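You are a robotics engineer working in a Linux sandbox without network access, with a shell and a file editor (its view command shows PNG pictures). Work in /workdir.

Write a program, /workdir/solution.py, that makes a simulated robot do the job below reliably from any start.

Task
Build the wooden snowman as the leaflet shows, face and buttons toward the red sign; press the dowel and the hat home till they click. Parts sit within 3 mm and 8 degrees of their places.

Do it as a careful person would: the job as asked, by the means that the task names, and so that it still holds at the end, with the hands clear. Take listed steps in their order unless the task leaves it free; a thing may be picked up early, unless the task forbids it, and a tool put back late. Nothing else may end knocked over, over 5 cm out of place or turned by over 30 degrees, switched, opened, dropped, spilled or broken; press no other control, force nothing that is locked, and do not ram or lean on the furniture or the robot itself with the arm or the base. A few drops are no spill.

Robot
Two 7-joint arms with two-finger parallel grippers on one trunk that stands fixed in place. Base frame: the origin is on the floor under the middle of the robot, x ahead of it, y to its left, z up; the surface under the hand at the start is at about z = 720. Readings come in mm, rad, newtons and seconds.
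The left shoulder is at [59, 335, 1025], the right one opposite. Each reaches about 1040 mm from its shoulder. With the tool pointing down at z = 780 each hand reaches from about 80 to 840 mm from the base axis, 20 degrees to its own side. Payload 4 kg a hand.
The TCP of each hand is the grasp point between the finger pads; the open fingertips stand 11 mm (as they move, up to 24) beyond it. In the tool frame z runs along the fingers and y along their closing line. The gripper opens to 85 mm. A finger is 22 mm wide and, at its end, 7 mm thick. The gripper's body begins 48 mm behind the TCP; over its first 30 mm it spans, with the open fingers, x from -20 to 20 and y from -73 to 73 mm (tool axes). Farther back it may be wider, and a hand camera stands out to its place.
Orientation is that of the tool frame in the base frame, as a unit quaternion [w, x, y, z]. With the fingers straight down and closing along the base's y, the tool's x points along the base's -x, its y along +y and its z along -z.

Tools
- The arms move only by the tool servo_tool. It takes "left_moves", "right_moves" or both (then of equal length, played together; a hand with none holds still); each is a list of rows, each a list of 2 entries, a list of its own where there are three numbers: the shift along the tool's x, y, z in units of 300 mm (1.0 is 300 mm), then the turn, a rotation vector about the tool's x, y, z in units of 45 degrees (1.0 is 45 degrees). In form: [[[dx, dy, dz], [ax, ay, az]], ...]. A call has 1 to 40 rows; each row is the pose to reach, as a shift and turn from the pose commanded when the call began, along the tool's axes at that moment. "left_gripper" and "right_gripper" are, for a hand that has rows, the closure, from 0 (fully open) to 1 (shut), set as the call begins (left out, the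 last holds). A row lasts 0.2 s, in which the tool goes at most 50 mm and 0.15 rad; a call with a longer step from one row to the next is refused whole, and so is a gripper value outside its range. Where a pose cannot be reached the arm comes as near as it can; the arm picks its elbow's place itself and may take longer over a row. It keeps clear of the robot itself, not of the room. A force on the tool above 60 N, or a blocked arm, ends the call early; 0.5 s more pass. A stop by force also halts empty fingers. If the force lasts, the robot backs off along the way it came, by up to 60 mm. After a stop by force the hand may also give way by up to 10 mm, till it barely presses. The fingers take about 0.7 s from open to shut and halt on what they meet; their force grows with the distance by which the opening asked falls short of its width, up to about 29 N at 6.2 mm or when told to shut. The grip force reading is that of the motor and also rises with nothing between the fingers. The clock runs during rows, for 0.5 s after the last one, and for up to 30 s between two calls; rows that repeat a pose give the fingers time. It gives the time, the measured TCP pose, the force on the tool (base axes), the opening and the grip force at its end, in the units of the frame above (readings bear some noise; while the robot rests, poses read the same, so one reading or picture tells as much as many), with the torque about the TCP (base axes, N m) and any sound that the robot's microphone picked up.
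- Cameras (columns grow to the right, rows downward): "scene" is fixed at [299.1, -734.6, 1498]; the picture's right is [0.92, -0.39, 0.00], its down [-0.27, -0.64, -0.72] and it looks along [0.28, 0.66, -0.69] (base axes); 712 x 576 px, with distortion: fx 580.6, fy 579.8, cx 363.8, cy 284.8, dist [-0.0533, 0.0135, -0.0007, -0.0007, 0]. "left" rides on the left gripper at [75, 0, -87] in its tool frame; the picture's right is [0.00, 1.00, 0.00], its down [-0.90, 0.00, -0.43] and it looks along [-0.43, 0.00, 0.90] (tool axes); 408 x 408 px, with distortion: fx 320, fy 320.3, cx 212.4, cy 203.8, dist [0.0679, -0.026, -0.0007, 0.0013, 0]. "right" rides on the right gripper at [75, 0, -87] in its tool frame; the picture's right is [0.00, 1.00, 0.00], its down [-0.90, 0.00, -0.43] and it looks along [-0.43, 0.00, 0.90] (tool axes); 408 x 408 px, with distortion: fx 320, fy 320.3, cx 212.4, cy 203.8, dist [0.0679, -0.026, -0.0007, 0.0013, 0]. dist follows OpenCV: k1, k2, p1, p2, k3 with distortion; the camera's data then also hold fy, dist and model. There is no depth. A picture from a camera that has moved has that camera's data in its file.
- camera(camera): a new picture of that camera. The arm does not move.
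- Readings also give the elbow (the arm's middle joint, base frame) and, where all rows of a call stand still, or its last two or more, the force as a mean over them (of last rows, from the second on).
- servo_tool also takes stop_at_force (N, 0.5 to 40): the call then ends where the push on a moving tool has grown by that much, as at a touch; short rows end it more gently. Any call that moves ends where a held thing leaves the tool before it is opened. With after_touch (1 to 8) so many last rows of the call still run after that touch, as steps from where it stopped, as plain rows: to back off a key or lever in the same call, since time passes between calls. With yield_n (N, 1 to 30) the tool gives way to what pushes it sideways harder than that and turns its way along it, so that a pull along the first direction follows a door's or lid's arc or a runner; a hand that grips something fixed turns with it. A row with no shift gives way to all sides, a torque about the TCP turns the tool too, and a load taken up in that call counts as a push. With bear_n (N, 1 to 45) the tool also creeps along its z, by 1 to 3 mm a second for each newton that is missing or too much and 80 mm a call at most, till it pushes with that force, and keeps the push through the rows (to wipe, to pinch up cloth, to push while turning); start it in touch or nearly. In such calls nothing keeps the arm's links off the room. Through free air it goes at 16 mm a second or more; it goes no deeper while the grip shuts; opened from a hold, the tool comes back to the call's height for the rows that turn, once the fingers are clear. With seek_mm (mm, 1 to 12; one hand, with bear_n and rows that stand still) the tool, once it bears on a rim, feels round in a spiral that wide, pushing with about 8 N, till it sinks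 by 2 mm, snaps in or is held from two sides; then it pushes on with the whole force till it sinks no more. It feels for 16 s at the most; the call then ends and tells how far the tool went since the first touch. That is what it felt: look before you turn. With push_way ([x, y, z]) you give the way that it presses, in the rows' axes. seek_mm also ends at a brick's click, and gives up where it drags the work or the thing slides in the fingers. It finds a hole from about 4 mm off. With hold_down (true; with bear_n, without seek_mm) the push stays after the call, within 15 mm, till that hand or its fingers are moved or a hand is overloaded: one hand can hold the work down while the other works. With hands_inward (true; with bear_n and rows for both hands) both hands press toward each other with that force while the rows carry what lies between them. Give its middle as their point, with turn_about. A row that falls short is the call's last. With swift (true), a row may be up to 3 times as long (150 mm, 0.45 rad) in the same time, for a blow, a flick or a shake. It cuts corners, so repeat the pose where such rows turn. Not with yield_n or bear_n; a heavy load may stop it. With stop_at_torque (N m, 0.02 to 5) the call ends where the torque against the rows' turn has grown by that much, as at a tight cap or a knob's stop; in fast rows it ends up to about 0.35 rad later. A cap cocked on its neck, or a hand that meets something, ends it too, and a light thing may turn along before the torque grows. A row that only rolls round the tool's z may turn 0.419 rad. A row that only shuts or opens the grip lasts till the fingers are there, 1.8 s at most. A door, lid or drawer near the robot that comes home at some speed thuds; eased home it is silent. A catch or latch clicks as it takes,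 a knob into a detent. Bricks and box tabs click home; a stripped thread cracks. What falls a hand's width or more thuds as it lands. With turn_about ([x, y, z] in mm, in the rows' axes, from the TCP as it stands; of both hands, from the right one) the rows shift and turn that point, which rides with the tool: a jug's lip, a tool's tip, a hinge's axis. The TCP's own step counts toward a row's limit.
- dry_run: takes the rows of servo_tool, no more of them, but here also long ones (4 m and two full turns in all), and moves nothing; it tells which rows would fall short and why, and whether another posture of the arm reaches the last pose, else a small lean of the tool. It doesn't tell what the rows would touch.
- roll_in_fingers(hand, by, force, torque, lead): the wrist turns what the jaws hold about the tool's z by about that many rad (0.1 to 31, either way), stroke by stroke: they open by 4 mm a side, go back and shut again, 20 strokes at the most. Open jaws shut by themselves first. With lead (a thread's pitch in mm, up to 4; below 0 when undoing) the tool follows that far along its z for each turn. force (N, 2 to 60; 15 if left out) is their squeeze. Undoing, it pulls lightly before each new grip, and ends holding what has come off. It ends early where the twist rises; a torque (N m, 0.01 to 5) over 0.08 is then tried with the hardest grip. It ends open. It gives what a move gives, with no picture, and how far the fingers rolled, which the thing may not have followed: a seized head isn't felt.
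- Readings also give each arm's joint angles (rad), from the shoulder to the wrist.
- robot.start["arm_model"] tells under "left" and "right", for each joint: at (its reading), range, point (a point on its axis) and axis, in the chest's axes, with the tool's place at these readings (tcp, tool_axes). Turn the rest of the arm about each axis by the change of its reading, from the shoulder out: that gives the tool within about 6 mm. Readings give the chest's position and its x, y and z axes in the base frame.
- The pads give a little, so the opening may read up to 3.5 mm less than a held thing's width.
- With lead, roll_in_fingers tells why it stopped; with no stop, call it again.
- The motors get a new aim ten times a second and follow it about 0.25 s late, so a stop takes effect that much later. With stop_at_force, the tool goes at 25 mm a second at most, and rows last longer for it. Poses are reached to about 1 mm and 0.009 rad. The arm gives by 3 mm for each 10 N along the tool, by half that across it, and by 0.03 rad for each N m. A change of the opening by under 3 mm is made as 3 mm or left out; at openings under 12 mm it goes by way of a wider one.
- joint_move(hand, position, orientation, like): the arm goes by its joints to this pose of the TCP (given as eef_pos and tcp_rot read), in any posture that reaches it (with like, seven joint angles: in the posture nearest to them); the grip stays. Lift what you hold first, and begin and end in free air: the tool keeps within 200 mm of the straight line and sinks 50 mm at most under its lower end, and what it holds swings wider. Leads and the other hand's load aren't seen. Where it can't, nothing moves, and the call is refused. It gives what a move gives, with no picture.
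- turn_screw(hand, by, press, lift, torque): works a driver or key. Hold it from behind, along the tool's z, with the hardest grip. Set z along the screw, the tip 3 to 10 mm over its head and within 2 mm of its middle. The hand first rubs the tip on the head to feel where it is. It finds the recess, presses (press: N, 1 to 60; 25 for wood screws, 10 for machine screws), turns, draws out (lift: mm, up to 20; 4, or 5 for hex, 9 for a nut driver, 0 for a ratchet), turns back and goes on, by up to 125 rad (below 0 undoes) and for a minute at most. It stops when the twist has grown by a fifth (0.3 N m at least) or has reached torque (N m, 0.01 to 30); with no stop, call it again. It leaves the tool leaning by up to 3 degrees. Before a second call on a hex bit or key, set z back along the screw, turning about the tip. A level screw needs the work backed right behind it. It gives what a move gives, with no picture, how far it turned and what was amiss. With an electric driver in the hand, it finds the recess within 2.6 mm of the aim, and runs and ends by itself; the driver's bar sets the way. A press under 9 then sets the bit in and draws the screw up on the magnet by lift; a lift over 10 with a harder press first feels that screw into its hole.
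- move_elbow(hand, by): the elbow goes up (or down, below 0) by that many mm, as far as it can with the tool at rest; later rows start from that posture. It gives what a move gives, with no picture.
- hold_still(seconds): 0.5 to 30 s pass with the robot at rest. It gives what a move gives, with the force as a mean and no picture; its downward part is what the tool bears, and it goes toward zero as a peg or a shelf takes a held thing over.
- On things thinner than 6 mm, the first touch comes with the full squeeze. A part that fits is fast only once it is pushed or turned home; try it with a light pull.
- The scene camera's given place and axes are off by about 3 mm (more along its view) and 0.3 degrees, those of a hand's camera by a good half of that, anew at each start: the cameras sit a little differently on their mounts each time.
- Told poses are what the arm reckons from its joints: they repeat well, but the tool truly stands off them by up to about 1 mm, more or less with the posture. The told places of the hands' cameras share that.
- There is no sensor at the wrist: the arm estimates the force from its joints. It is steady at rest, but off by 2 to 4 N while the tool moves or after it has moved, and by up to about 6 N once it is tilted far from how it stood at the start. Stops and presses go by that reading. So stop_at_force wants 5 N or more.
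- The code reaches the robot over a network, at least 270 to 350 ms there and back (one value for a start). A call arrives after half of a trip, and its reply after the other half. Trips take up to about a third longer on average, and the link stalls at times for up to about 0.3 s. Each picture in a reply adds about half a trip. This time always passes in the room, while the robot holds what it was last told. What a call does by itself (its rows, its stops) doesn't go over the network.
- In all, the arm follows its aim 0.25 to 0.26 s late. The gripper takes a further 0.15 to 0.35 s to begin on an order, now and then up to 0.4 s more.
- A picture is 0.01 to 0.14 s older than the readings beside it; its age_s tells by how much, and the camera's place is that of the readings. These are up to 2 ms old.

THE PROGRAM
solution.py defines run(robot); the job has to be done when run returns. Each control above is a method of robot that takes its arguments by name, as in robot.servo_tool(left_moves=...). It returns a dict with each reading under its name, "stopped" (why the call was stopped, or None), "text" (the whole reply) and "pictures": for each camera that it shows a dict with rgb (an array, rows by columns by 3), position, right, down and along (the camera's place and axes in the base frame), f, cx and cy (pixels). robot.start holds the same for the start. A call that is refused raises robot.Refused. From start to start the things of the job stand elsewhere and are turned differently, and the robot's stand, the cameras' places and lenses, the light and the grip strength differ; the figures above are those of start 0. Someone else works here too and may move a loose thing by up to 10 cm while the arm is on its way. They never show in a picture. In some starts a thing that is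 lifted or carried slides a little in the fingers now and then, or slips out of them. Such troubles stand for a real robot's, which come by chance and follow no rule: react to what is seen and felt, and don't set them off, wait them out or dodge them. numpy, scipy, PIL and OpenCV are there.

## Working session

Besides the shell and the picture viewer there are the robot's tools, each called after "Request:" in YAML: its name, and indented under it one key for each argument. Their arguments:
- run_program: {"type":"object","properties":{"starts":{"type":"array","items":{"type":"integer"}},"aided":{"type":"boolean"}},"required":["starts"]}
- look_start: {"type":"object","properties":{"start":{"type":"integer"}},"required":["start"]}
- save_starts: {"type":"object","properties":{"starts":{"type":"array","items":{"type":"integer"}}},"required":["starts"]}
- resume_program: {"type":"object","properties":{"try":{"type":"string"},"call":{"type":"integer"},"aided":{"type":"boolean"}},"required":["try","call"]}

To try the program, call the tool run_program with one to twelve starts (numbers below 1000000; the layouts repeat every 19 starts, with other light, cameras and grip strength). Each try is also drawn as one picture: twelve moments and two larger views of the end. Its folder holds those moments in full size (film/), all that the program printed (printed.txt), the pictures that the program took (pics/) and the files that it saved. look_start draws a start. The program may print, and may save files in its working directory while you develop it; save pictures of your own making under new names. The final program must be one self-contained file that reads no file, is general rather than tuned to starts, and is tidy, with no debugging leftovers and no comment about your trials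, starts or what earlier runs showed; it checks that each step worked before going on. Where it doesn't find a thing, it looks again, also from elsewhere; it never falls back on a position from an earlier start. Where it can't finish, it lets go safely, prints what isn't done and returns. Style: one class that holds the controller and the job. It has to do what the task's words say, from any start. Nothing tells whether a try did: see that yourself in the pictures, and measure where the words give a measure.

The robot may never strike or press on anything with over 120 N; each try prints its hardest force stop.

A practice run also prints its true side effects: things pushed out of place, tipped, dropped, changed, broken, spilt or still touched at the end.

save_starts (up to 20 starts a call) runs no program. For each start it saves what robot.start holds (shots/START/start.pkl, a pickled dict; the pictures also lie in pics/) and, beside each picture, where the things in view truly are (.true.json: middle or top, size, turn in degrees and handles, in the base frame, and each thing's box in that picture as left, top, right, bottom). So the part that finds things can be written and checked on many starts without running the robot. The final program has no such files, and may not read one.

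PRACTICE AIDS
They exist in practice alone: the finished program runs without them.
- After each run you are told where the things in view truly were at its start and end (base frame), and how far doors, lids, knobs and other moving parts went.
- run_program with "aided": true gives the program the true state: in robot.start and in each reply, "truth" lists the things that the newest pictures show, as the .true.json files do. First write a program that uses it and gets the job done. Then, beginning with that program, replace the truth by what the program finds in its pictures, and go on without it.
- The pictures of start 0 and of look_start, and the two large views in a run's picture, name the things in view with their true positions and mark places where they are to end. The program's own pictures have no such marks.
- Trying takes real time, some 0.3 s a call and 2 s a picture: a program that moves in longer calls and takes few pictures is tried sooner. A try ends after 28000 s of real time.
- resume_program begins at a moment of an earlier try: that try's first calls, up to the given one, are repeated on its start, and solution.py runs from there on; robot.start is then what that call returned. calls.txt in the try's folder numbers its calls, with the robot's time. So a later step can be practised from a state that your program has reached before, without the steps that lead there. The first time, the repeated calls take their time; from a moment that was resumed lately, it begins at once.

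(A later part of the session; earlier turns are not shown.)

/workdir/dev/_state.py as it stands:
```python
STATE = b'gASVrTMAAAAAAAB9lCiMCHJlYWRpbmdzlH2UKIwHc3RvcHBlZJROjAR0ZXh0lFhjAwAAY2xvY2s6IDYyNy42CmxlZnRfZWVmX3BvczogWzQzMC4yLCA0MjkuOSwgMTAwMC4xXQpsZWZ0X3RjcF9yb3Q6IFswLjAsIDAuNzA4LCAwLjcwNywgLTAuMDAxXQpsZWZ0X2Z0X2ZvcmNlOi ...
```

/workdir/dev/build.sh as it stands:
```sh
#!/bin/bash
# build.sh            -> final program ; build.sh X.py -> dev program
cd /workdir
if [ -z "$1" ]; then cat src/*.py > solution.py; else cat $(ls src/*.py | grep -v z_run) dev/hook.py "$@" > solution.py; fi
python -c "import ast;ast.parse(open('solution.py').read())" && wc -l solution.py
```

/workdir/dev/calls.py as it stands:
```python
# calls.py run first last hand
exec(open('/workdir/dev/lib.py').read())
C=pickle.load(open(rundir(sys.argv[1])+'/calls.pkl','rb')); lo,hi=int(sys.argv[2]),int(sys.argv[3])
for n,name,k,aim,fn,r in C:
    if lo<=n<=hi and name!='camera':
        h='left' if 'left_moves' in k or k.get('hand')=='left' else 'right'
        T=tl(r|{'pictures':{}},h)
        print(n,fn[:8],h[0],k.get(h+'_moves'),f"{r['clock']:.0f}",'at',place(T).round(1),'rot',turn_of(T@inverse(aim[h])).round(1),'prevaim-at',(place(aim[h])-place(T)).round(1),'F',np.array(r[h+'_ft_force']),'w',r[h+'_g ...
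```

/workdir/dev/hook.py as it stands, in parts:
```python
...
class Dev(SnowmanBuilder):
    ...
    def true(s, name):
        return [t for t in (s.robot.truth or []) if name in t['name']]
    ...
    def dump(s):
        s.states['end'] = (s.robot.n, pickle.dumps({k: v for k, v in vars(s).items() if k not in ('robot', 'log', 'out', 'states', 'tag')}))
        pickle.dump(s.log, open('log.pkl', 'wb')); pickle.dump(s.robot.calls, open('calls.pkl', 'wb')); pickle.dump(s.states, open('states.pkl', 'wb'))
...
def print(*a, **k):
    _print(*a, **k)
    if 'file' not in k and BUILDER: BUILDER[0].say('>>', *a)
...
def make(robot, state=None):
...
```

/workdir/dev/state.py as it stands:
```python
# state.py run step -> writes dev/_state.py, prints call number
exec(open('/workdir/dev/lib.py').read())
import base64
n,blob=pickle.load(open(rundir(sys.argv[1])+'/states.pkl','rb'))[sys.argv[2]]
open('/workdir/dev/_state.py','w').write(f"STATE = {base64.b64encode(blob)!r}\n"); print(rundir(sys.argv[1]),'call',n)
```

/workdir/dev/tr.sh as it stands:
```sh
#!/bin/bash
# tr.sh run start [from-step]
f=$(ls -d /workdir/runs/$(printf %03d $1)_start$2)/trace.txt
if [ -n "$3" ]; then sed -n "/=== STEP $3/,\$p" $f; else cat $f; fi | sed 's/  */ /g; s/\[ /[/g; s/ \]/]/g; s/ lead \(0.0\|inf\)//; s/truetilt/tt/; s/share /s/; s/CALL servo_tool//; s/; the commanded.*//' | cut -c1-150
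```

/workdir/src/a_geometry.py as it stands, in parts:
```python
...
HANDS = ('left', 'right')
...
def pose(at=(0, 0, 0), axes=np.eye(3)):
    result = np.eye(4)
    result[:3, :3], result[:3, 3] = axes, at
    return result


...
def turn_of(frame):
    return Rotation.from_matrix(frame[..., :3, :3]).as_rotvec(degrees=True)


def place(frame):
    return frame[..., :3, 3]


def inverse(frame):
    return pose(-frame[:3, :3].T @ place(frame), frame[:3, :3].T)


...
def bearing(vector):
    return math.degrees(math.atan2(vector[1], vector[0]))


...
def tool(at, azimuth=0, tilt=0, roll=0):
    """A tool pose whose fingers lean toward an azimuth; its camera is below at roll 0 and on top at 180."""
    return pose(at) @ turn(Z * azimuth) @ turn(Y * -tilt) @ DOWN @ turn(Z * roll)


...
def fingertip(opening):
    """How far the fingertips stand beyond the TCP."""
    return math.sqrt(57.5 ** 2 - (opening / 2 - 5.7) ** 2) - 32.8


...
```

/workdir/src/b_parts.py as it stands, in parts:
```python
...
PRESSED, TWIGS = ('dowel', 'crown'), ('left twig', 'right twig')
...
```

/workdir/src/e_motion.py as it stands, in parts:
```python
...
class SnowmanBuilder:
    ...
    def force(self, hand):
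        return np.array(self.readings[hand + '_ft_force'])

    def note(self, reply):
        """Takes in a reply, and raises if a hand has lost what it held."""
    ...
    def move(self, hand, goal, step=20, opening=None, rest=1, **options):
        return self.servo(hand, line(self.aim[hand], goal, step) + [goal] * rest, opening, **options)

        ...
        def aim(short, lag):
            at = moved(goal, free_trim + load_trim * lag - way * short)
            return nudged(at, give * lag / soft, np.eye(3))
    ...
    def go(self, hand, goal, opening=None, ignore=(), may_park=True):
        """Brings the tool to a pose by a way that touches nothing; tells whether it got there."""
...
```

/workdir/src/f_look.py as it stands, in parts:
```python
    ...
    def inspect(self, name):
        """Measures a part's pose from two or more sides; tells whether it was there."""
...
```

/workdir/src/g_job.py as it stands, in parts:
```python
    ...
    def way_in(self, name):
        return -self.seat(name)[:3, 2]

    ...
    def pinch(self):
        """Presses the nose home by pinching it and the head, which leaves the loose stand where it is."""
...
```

View /workdir/runs/037_start2/film.png

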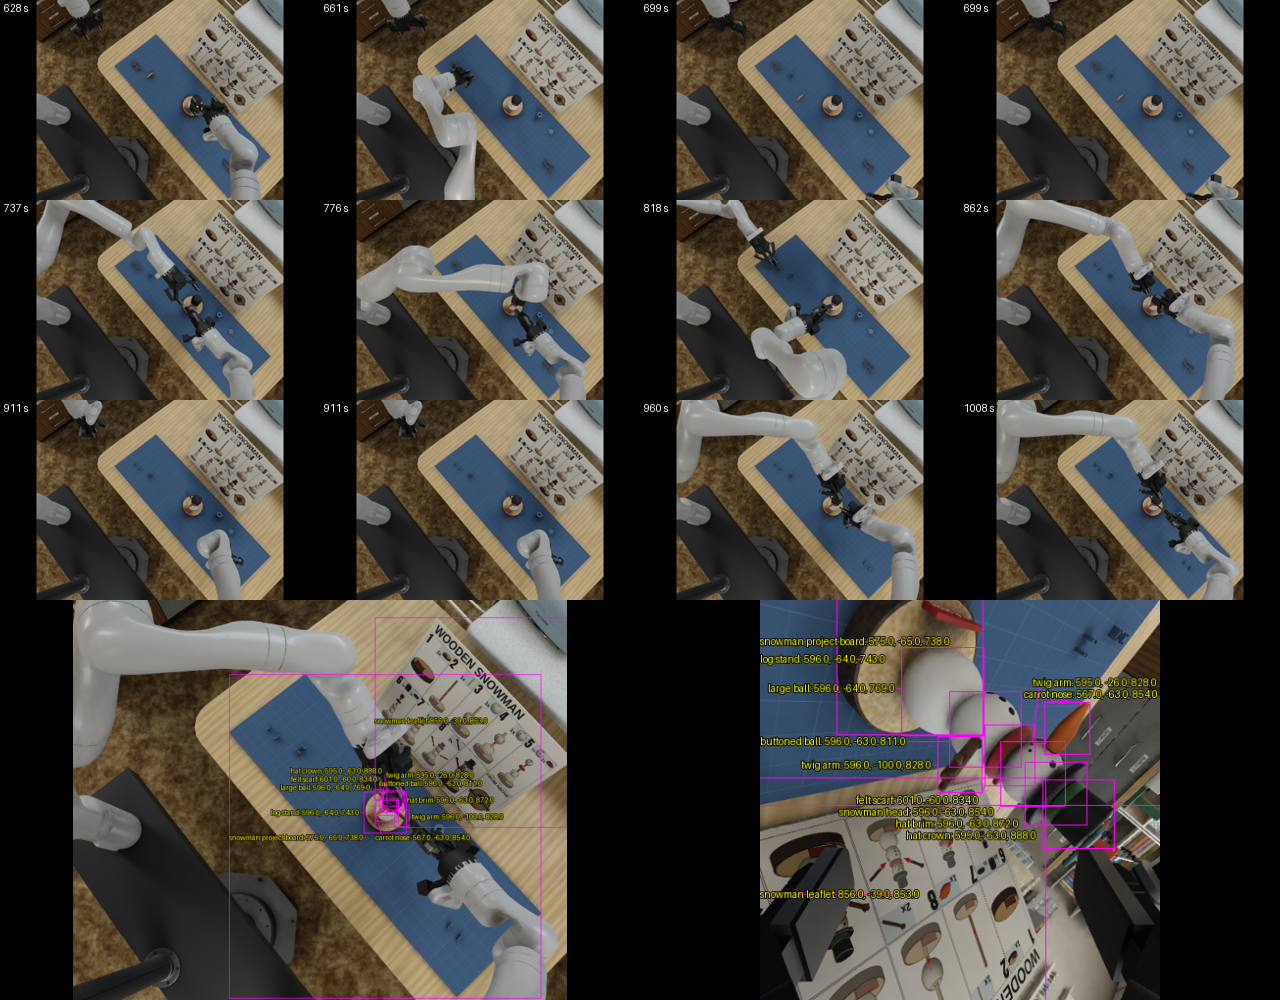

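```bash
cd /workdir; python - <<'E'
import json,glob
f=glob.glob('/workdir/shots/2/pics/*scene.true.json')[0]
print(open(f).read()[:3000])
E
ls runs/037_start2 runs/037_start2/film; cat runs/037_start2/printed.txt | head
```

```text
{"time_s": 0.0, "things": [{"name": "large ball", "centre": [616.0, 63.0, 749.0], "size": [56.0, 56.0, 46.0], "yaw": 120.0, "tilt": 0, "foot_top_z": [726.0, 772.0], "box": [396, 229, 427, 260]}, {"name": "buttoned ball", "centre": [468.0, -334.0, 745.0], "size": [46.0, 46.0, 38.0], "yaw": -176.0, "tilt": 0, "foot_top_z": [726.0, 764.0], "box": [488, 461, 517, 489]}, {"name": "felt scarf", "centre": [613.0, 285.0, 730.0], "size": [45.0, 49.0, 8.0], "yaw": -152.0, "tilt": 0, "foot_top_z": [726.0, 734.0], "box": [329, 154, 344, 172]}, {"name": "snowman head", "centre": [432.0, -205.0, 742.0], "size": [38.0, 38.0, 32.0], "yaw": -155.0, "tilt": 0, "foot_top_z": [726.0, 758.0], "box": [423, 418, 446, 441]}, {"name": "hat brim", "centre": [655.0, -285.0, 737.0], "size": [46.0, 46.0, 5.0], "yaw": -90.0, "tilt": 0, "foot_top_z": [735.0, 740.0]}, {"name": "carrot nose", "centre": [535.0, 205.0, 742.0], "size": [40.0, 11.0, 11.0], "yaw": 180.0, "tilt": 0, "foot_top_z": [737.0, 747.0], "box": [317, 209, 335, 224]}, {"name": "twig arm", "centre": [515.0, 297.0, 742.0], "size": [64.0, 23.0, 7.0], "yaw": 90.0, "tilt": 0, "foot_top_z": [739.0, 745.0], "box": [272, 174, 298, 201]}, {"name": "twig arm", "centre": [525.0, -397.0, 742.0], "size": [64.0, 23.0, 7.0], "yaw": -90.0, "tilt": 0, "foot_top_z": [739.0, 745.0], "box": [538, 465, 546, 475]}, {"name": "long dowel", "centre": [665.0, -185.0, 804.0], "size": [10.0, 10.0, 156.0], "yaw": 180.0, "tilt": 0, "foot_top_z": [726.0, 881.0], "box": [524, 314, 553, 333]}, {"name": "hat crown", "centre": [612.0, -413.0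, 739.0], "size": [30.0, 30.0, 26.0], "yaw": -43.0, "tilt": 0, "foot_top_z": [726.0, 752.0], "box": [585, 444, 608, 455]}, {"name": "log stand", "centre": [595.0, -65.0, 743.0], "size": [104.0, 104.0, 34.0], "yaw": -90.0, "tilt": 0, "foot_top_z": [726.0, 760.0], "box": [419, 276, 480, 337]}, {"name": "snowman project board", "centre": [575.0, -65.0, 738.0], "size": [880.0, 295.0, 36.0], "yaw": -90.0, "tilt": 0, "foot_top_z": [720.0, 756.0], "box": [225, 100, 674, 553]}, {"name": "snowman leaflet", "centre": [856.0, -39.0, 853.0], "size": [420.0, 193.0, 265.0], "yaw": -93.0, "tilt": 0, "foot_top_z": [720.0, 985.0], "box": [431, 25, 721, 327]}]}
runs/037_start2:
calls.pkl
calls.txt
film
film.png
log.pkl
pics
printed.txt
solution.py
states.pkl
trace.txt

runs/037_start2/film:
00_628s.png
01_661s.png
02_699s.png
03_699s.png
04_737s.png
05_776s.png
06_818s.png
07_862s.png
08_911s.png
09_911s.png
10_960s.png
11_1008s.png
```

```bash
cd /workdir && python dev/calls.py 37:2 44 70;  python dev/calls.py 37:2 103 120
```

```text
45 <genexpr l 21 743 at [600.1 -61.3 940. ] rot [ 71.2 -38.4 -53. ] prevaim-at [-25.3  29.  -37.7] F [1.  0.7 0.2] w 0.0 53.6
46 push l 2 744 at [600.8 -60.6 935.4] rot [-0.2  0.1 -0.1] prevaim-at [-0.1 -0.5  4.4] F [ 0.5  0.8 -0.1] w 0.0 54.0
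47 push l 2 746 at [601.3 -60.7 931.6] rot [-0.2  0.1 -0.1] prevaim-at [ 0.  -0.2  4.2] F [ 1.6 -0.1 -0.5] w 0.0 53.5
48 push l 2 747 at [601.5 -61.  927.4] rot [-0.2  0.1 -0.1] prevaim-at [-0.1 -0.1  4.4] F [ 1.2 -0.5 -0.2] w 0.0 53.1
49 push l 2 748 at [600.8 -60.6 926.6] rot [-0.2  0.  -0.1] prevaim-at [ 0.4 -0.7  1.2] F [ 1.5 -0.9  0.9] w 0.0 53.4
50 push l 2 750 at [601.  -61.8 926.6] rot [-0.1 -0.1 -0.1] prevaim-at [-0.1  0.5 -0.3] F [ 1.1 -0.2  3.3] w 0.0 57.6
51 push l 2 751 at [600.6 -61.5 926.5] rot [-0.1  0.1 -0.1] prevaim-at [ 0.2 -0.3 -2.3] F [ 1.3 -1.   6.8] w 0.0 57.6
52 push l 2 752 at [600.5 -61.3 926.5] rot [-0.4 -0.1 -0.1] prevaim-at [-0.5  0.4 -4.5] F [ 1.5 -0.8  8.1] w 0.0 57.9
53 push l 2 753 at [600.2 -61.1 926.5] rot [-0.5 -0.4 -0.1] prevaim-at [-0.4  0.7 -6.5] F [ 1.5 -0.8 10. ] w 0.0 58.0
54 push l 2 755 at [600.7 -60.4 926.4] rot [-0.4 -0.1 -0.2] prevaim-at [-1.1  0.4 -8.5] F [ 1.3 -0.2 12.4] w 0.0 58.2
55 plug r 2 756 at [538.2 -80.3 864.5] rot [ 0.1  0.1 -0.5] prevaim-at [-4.9  0.5 -0.4] F [-1.6 -0.6  2. ] w 10.5 67.9
56 push r 2 757 at [541.  -79.4 864.1] rot [ 0.1  0.3 -0.1] prevaim-at [-2.  -0.4  0.1] F [-1.7 -0.4  1.6] w 10.5 67.4
57 push r 2 759 at [543.6 -80.  864.2] rot [-0.   0.3 -0.1] prevaim-at [-2.1  0.7 -0.2] F [-1.7 -0.7  1.1] w 10.5 67.4
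58 push r 2 760 at [546.3 -79.9 864.6] rot [-0.   0.3 -0.1] prevaim-at [-2.3  0.5 -0.6] F [-1.9 -1.2  1.8] w 10.5 67.5
59 push r 2 761 at [548.2 -79.3 864.3] rot [0.1 0.3 0. ] prevaim-at [-1.7 -0.1 -0.3] F [-3.3 -1.   3.4] w 10.5 67.9
60 push r 2 763 at [552.  -81.3 864.3] rot [-0.   0.2 -0.2] prevaim-at [-3.   1.9 -0.4] F [-1.1 -1.3  2.4] w 10.5 67.6
61 push r 2 764 at [553.9 -78.9 864.5] rot [-0.   0.3 -0.1] prevaim-at [-2.4 -1.3 -0.5] F [-1.1 -0.9  2.6] w 10.5 67.4
62 push r 2 765 at [555.8 -80.3 864. ] rot [-0.   0.2 -0. ] prevaim-at [-1.8  1.3  0. ] F [-1.4  0.   2.8] w 10.5 67.8
63 push r 2 766 at [557.7 -80.1 864.5] rot [-0.3  0.1  0.2] prevaim-at [-1.2  0.1 -0.4] F [-4.3  0.7  2.5] w 10.5 67.1
64 push r 2 768 at [558.2 -80.1 864.5] rot [-0.3  0.2  0.4] prevaim-at [ 0.8 -0.1 -0.2] F [-5.8  0.2  2.7] w 10.5 68.3
65 push r 2 769 at [557.6 -80.1 864.4] rot [-0.3  0.   0.2] prevaim-at [ 3.  -0.5 -0.2] F [-2.9  0.6  2.3] w 10.5 68.1
66 draw_bac r 2 771 at [557.4 -80.1 864.6] rot [-0.3 -0.1  0.1] prevaim-at [ 0.2  0.4 -0.7] F [-1.6  0.5  2.9] w 25.2 0.0
67 draw_bac r 5 773 at [ 551.5 -118.3  886.1] rot [-0.3 -0.1  0.1] prevaim-at [  6.1  38.6 -22.2] F [-1.2 -0.3  2.5] w 25.2 0.1
68 pressing l 3 774 at [600.6 -61.7 926.5] rot [-0.3 -0.2 -0.1] prevaim-at [ -1.    2.1 -10.6] F [0.6 1.  1.1] w 0.0 53.1
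69 pressing l 5 776 at [600.8 -61.4 951.4] rot [-0.   0.4 -0.1] prevaim-at [ -0.2  -0.1 -25.3] F [ 0.8  1.  -0.1] w 0.0 53.1
70 <genexpr l 15 781 at [430.3 430.5 999.8] rot [-8.9  5.  60. ] prevaim-at [ 170.3 -492.   -48.7] F [ 0.4 -0.7 -0.6] w 0.0 53.6
103 push r 2 866 at [594.8 -73.6 925.5] rot [ 0.3 -0.3  0.2] prevaim-at [-1.1 -0.6 -5.4] F [-2.9 -2.4 16. ] w 0.0 57.7
104 plug l 2 867 at [594.7  -1.4 859.8] rot [0.3 0.1 0.1] prevaim-at [0.6 4.8 2.6] F [-0.9 -1.7 -2.6] w 6.9 66.8
105 push l 2 868 at [595.5  -4.4 859.5] rot [0.  0.1 0.1] prevaim-at [-0.1  2.8  0.7] F [-1.1 -1.1 -3. ] w 6.9 67.1
106 push l 2 870 at [595.8  -6.5 858.7] rot [0.  0.1 0.1] prevaim-at [0.3 2.5 0.8] F [-0.9 -1.6 -2.6] w 6.9 67.3
107 push l 2 871 at [595.8  -8.2 857.5] rot [0.  0.1 0. ] prevaim-at [0.5 2.  0.7] F [-0.9 -1.5 -2.1] w 6.9 66.8
108 push l 2 872 at [595.1 -10.8 855.6] rot [0.  0.1 0. ] prevaim-at [0.9 2.5 1.2] F [-0.8 -0.9 -2.2] w 6.9 66.8
109 push l 2 873 at [595.6 -12.8 854.8] rot [-0.1  0.2 -0. ] prevaim-at [0.1 2.3 0.8] F [-0.7 -0.2 -2. ] w 6.9 67.0
110 push l 2 875 at [596.1 -15.4 853.2] rot [0.  0.1 0. ] prevaim-at [0.1 2.7 1.3] F [-0.9 -0.2 -2.1] w 6.9 67.7
111 push l 2 876 at [596.1 -16.9 852.2] rot [0.  0.1 0.1] prevaim-at [0.2 2.  1.1] F [-1.5  0.  -2.8] w 6.9 66.7
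112 push l 2 877 at [595.4 -18.9 851.4] rot [-0.   0.1  0. ] prevaim-at [0.9 1.7 0.9] F [-0.9  0.9 -2.3] w 6.9 66.9
113 push l 2 879 at [595.6 -21.2 850.7] rot [0.  0.1 0.1] prevaim-at [-0.   1.6  0.8] F [-1.3  2.7 -1.2] w 6.9 67.2
114 push l 2 880 at [595.8 -21.8 850.8] rot [ 0.3  0.2 -0. ] prevaim-at [-0.1 -0.1 -0.3] F [-2.1  5.2  0.4] w 6.9 66.6
115 push l 2 881 at [595.5 -22.2 850.8] rot [ 0.2 -0.1  0.1] prevaim-at [ 0.1 -1.9 -1.4] F [0.  7.1 1.2] w 6.9 67.1
116 push l 2 882 at [595.3 -21.9 850.7] rot [ 0.3 -0.2  0.3] prevaim-at [-1.9 -4.7 -2. ] F [-0.7  1.9 -0.1] w 6.9 67.3
117 draw_bac l 2 884 at [595.5 -22.3 850.6] rot [ 0.1  0.  -0.1] prevaim-at [ 0.4  0.4 -0.2] F [-0.8 -0.2 -2.1] w 14.7 0.1
118 draw_bac l 5 886 at [595.3   5.1 886.9] rot [ 0.2 -0.   0. ] prevaim-at [  0.6 -27.  -36.5] F [-0.5 -1.8 -2.3] w 14.7 0.1
119 pressing r 2 887 at [595.  -74.  925.6] rot [ 0.3 -0.4  0.3] prevaim-at [-1.2 -0.4 -7.6] F [-3.  -2.1  5.5] w 0.0 57.6
120 pressing r 5 889 at [594.6 -74.1 949.6] rot [-0.  -0.   0.3] prevaim-at [ -0.    0.3 -25.3] F [-1.9 -1.   2.4] w 0.0 51.4
```

```bash
cd /workdir && python dev/state.py 37:2 end; tail -3 runs/037_start2/calls.txt; cat > dev/x7.py <<'E'
def run(robot):
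    b = make(robot, STATE)
    try:
        at = {}
        for hand, name in zip(HANDS, TWIGS):
            way = b.way_in(name); end = place(b.where[name] @ pose(Z * 31.3))
            at[hand] = tool(end, bearing(way), 65, 180) @ pose(-Z * fingertip(0))
            print(hand, b.go(hand, at[hand] @ pose(-Z * 15), 0))
        for d in [-4, -2, 0, 1, 2, 3, 4, 5, 6, 7, 8, 9, 10, 6, 3, 0, -10]:
            k = {}
            for hand in HANDS:
                g = at[hand] @ pose(Z * d); s = inverse(b.aim[hand]) @ g
                k[hand + '_moves'] = [[(place(s) / 300).tolist(), (turn_of(s) / 45).tolist()]] * 3; b.aim[hand] = g
            b.note(b.robot.servo_tool(**k))
            p = [(inverse(at[h]) @ b.tool(h))[:3, 3] for h in HANDS]
            print(d, p[0].round(1), p[1].round(1), 'sum', round(p[0][2] + p[1][2], 1), 'F', [(b.force(h) @ at[h][:3, :3]).round(1) for h in HANDS])
        for hand in HANDS: b.move(hand, b.aim[hand] @ pose(-Z * 40))
        b.inspect('left twig'); b.inspect('right twig')
        b.pinch()
        b.inspect('nose')
    finally:
        b.dump()
E
dev/build.sh dev/_state.py dev/x7.py
```

```text
/workdir/runs/037_start2 call 177
482 1005.3 s servo_tool
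483 1007.1 s servo_tool
484 1007.5 s camera
1820 solution.py
```

Request:
resume_program:
  try: "037_start2"
  call: 484
  aided: true

```text
start 2: the program ran to its end; ended at 1126 s after 47 calls; force stops 0; side effects: none; picture: runs/038_start2/film.png
truly, at the start (base frame, mm): large ball middle [616.0, 63.0, 749.0], turned 120.0 degrees; buttoned ball middle [468.0, -334.0, 745.0], turned -176.0 degrees; felt scarf middle [613.0, 285.0, 730.0], turned -152.0 degrees; snowman head middle [432.0, -205.0, 742.0], turned -155.0 degrees; hat brim middle [655.0, -285.0, 737.0], turned -90.0 degrees; carrot nose middle [535.0, 205.0, 742.0], turned 180.0 degrees; twig arm middle [515.0, 297.0, 742.0], turned 90.0 degrees; twig arm middle [525.0, -397.0, 742.0], turned -90.0 degrees; long dowel middle [665.0, -185.0, 804.0], turned 180.0 degrees; hat crown middle [612.0, -413.0, 739.0], turned -43.0 degrees; log stand middle [595.0, -65.0, 743.0], turned -90.0 degrees; snowman project board middle [575.0, -65.0, 738.0], turned -90.0 degrees; snowman leaflet middle [856.0, -39.0, 853.0], turned -93.0 degrees
truly, at the end (base frame, mm): large ball middle [596.0, -64.0, 769.0], turned -180.0 degrees; buttoned ball middle [597.0, -63.0, 811.0], turned -90.0 degrees; felt scarf middle [602.0, -61.0, 834.0], turned -90.0 degrees; snowman head middle [597.0, -63.0, 854.0], turned -90.0 degrees; hat brim middle [597.0, -63.0, 872.0], turned 90.0 degrees; carrot nose middle [570.0, -63.0, 854.0], turned -180.0 degrees; twig arm middle [597.0, -26.0, 828.0], turned 89.0 degrees; twig arm middle [596.0, -100.0, 828.0], turned -91.0 degrees; hat crown middle [596.0, -63.0, 888.0], turned -44.0 degrees; log stand middle [596.0, -64.0, 743.0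], turned -90.0 degrees; snowman project board middle [575.0, -65.0, 738.0], turned -90.0 degrees; snowman leaflet middle [856.0, -39.0, 853.0], turned -93.0 degrees
left True
right True
-4 [ 0.3  0.2 -4. ] [-0.1 -0.4 -3.7] sum -7.7 F [array([-2. , -0.4,  2.8]), array([ 1.4,  0.9, -2.2])]
-2 [ 0.1  0.2 -1.9] [-0.6  0.  -2. ] sum -4.0 F [array([-1.3, -0.7,  2.7]), array([ 1.6,  1. , -2.4])]
0 [-0.4  0.3 -0.4] [ 0.3  0.1 -0.4] sum -0.8 F [array([-1.1, -0.4,  2.7]), array([ 1.6,  0.9, -2.5])]
1 [0.5 0.1 0.2] [ 0.   0.2 -0.1] sum 0.1 F [array([-1.4, -0.3,  0.4]), array([ 2.3,  0.6, -5.7])]
2 [ 0.1 -0.3  0.3] [-0.1  0.2 -0.1] sum 0.3 F [array([-1. ,  0.1, -1.1]), array([ 2.5,  0.4, -6.6])]
3 [-0.1 -0.3  0.3] [0.2 0.5 0. ] sum 0.3 F [array([-1.2, -0.2, -2.3]), array([ 2.4,  0.3, -8.4])]
4 [ 0.2 -1.2  0.4] [-0.1  0.8  0.2] sum 0.5 F [array([-1.2, -0.3, -3.8]), array([  3. ,   0.4, -10.1])]
5 [-0.2 -1.5  0.3] [-0.6  1.6  0.3] sum 0.6 F [array([-0.7, -0.2, -6.1]), array([  2.4,  -0.6, -11.2])]
6 [-0.3 -1.5  0.3] [-0.9  1.5  0.4] sum 0.7 F [array([-1. , -0.3, -6.9]), array([  2.4,  -0.3, -12.7])]
7 [-0.3 -2.3  0.6] [-0.8  1.5  0.5] sum 1.1 F [array([-0.3,  0.5, -9.8]), array([  2.1,  -0.6, -14.7])]
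8 [-0.2 -2.8  0.7] [-0.9  1.5  0.4] sum 1.1 F [array([ -0.4,   0.3, -10.7]), array([  2. ,  -0.8, -14.8])]
9 [-0.3 -2.7  0.3] [-0.9  1.9  0.5] sum 0.7 F [array([ -0.4,   0.4, -12. ]), array([  2.9,  -1. , -17.5])]
10 [-0.4 -2.8  0.3] [-0.9  1.9  0.5] sum 0.9 F [array([  0.5,   0.3, -13.8]), array([  2.6,  -0.6, -18.1])]
6 [-0.1 -2.3  0.4] [-1.   1.9  0.4] sum 0.8 F [array([-0.7, -0.5, -7.5]), array([  2.6,  -0.3, -12.8])]
3 [-0.2 -0.8  0.4] [0.  0.5 0.4] sum 0.8 F [array([-1.6, -0.1, -3.4]), array([ 2.6, -0.2, -8.1])]
0 [-0.2  0.2  0.2] [-0.  -0.3  0. ] sum 0.2 F [array([-2. , -0.1,  1.9]), array([ 2.8, -0.8, -3.6])]
-10 [ -0.1   0.1 -10. ] [-0.4  0.3 -9.7] sum -19.7 F [array([-1.6,  0.3,  4.2]), array([ 4.7, -0.3, -1.7])]
```

```bash
cd /workdir && dev/tr.sh 38 2; ls -t v | head -50; ls runs/038_start2/pics | head -30
```

```text
[1 1010s] >> left True
[3 1020s] >> right True
[4 1021s] >> -4 [0.3 0.2 -4.] [-0.1 -0.4 -3.7] sum -7.7 F [array([-2. , -0.4, 2.8]), array([1.4, 0.9, -2.2])]
[5 1023s] >> -2 [0.1 0.2 -1.9] [-0.6 0. -2.] sum -4.0 F [array([-1.3, -0.7, 2.7]), array([1.6, 1. , -2.4])]
[6 1024s] >> 0 [-0.4 0.3 -0.4] [0.3 0.1 -0.4] sum -0.8 F [array([-1.1, -0.4, 2.7]), array([1.6, 0.9, -2.5])]
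[7 1026s] >> 1 [0.5 0.1 0.2] [0. 0.2 -0.1] sum 0.1 F [array([-1.4, -0.3, 0.4]), array([2.3, 0.6, -5.7])]
[8 1027s] >> 2 [0.1 -0.3 0.3] [-0.1 0.2 -0.1] sum 0.3 F [array([-1. , 0.1, -1.1]), array([2.5, 0.4, -6.6])]
[9 1028s] >> 3 [-0.1 -0.3 0.3] [0.2 0.5 0.] sum 0.3 F [array([-1.2, -0.2, -2.3]), array([2.4, 0.3, -8.4])]
[10 1030s] >> 4 [0.2 -1.2 0.4] [-0.1 0.8 0.2] sum 0.5 F [array([-1.2, -0.3, -3.8]), array([3. , 0.4, -10.1])]
[11 1032s] >> 5 [-0.2 -1.5 0.3] [-0.6 1.6 0.3] sum 0.6 F [array([-0.7, -0.2, -6.1]), array([2.4, -0.6, -11.2])]
[12 1033s] >> 6 [-0.3 -1.5 0.3] [-0.9 1.5 0.4] sum 0.7 F [array([-1. , -0.3, -6.9]), array([2.4, -0.3, -12.7])]
[13 1034s] >> 7 [-0.3 -2.3 0.6] [-0.8 1.5 0.5] sum 1.1 F [array([-0.3, 0.5, -9.8]), array([2.1, -0.6, -14.7])]
[14 1036s] >> 8 [-0.2 -2.8 0.7] [-0.9 1.5 0.4] sum 1.1 F [array([-0.4, 0.3, -10.7]), array([2. , -0.8, -14.8])]
[15 1038s] >> 9 [-0.3 -2.7 0.3] [-0.9 1.9 0.5] sum 0.7 F [array([-0.4, 0.4, -12.]), array([2.9, -1. , -17.5])]
[16 1039s] >> 10 [-0.4 -2.8 0.3] [-0.9 1.9 0.5] sum 0.9 F [array([0.5, 0.3, -13.8]), array([2.6, -0.6, -18.1])]
[17 1041s] >> 6 [-0.1 -2.3 0.4] [-1. 1.9 0.4] sum 0.8 F [array([-0.7, -0.5, -7.5]), array([2.6, -0.3, -12.8])]
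[18 1042s] >> 3 [-0.2 -0.8 0.4] [0. 0.5 0.4] sum 0.8 F [array([-1.6, -0.1, -3.4]), array([2.6, -0.2, -8.1])]
[19 1044s] >> 0 [-0.2 0.2 0.2] [-0. -0.3 0.] sum 0.2 F [array([-2. , -0.1, 1.9]), array([2.8, -0.8, -3.6])]
[20 1045s] >> -10 [-0.1 0.1 -10.] [-0.4 0.3 -9.7] sum -19.7 F [array([-1.6, 0.3, 4.2]), array([4.7, -0.3, -1.7])]
[25 1058s] inspect left twig r 1 [595.8 -26.1 827.3] az -87.4 tilt 65.8 s0.95 err [-0.2 0.9 -0.7] yaw -1.2 tt 25
[32 1086s] inspect left twig r 2 [595.1 -26.2 827.7] az -90.7 tilt 65.7 s0.91 err [-0.9 0.8 -0.3] yaw -2.0 tt 25
[34 1093s] inspect right twig r 1 [596.9 -101.4 827.6] az 88.5 tilt 65.7 s0.84 err [-0.1 -1.4 -0.4] yaw -0.4 tt 25
[36 1098s] inspect right twig r 2 [598.3 -101. 827.8] az 95.3 tilt 65.6 s0.75 err [1.3 -1. -0.2] yaw -4.7 tt 25
[39 1108s] pushed nose short 65.7 clicks 2
[43 1114s] inspect nose r 1 [569.9 -62. 853.4] az -16.3 tilt 88.1 s0.95 err [-0.1 1. -0.6] yaw -0.2 tt 60
[47 1125s] inspect nose r 2 [570. -62.8 853.7] az -51.6 tilt 88.0 s0.90 err [0. 0.2 -0.3] yaw -0.4 tt 60
a.png
leaf1.png
b.png
leaf0.png
sc18.png
sc12.png
sc6.png
sc0.png
539_right.json
539_right.png
565_right.json
565_right.png
573_right.json
573_right.png
575_right.json
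575_right.png
577_right.json
577_right.png
584_right.json
584_right.png
588_right.json
588_right.png
```

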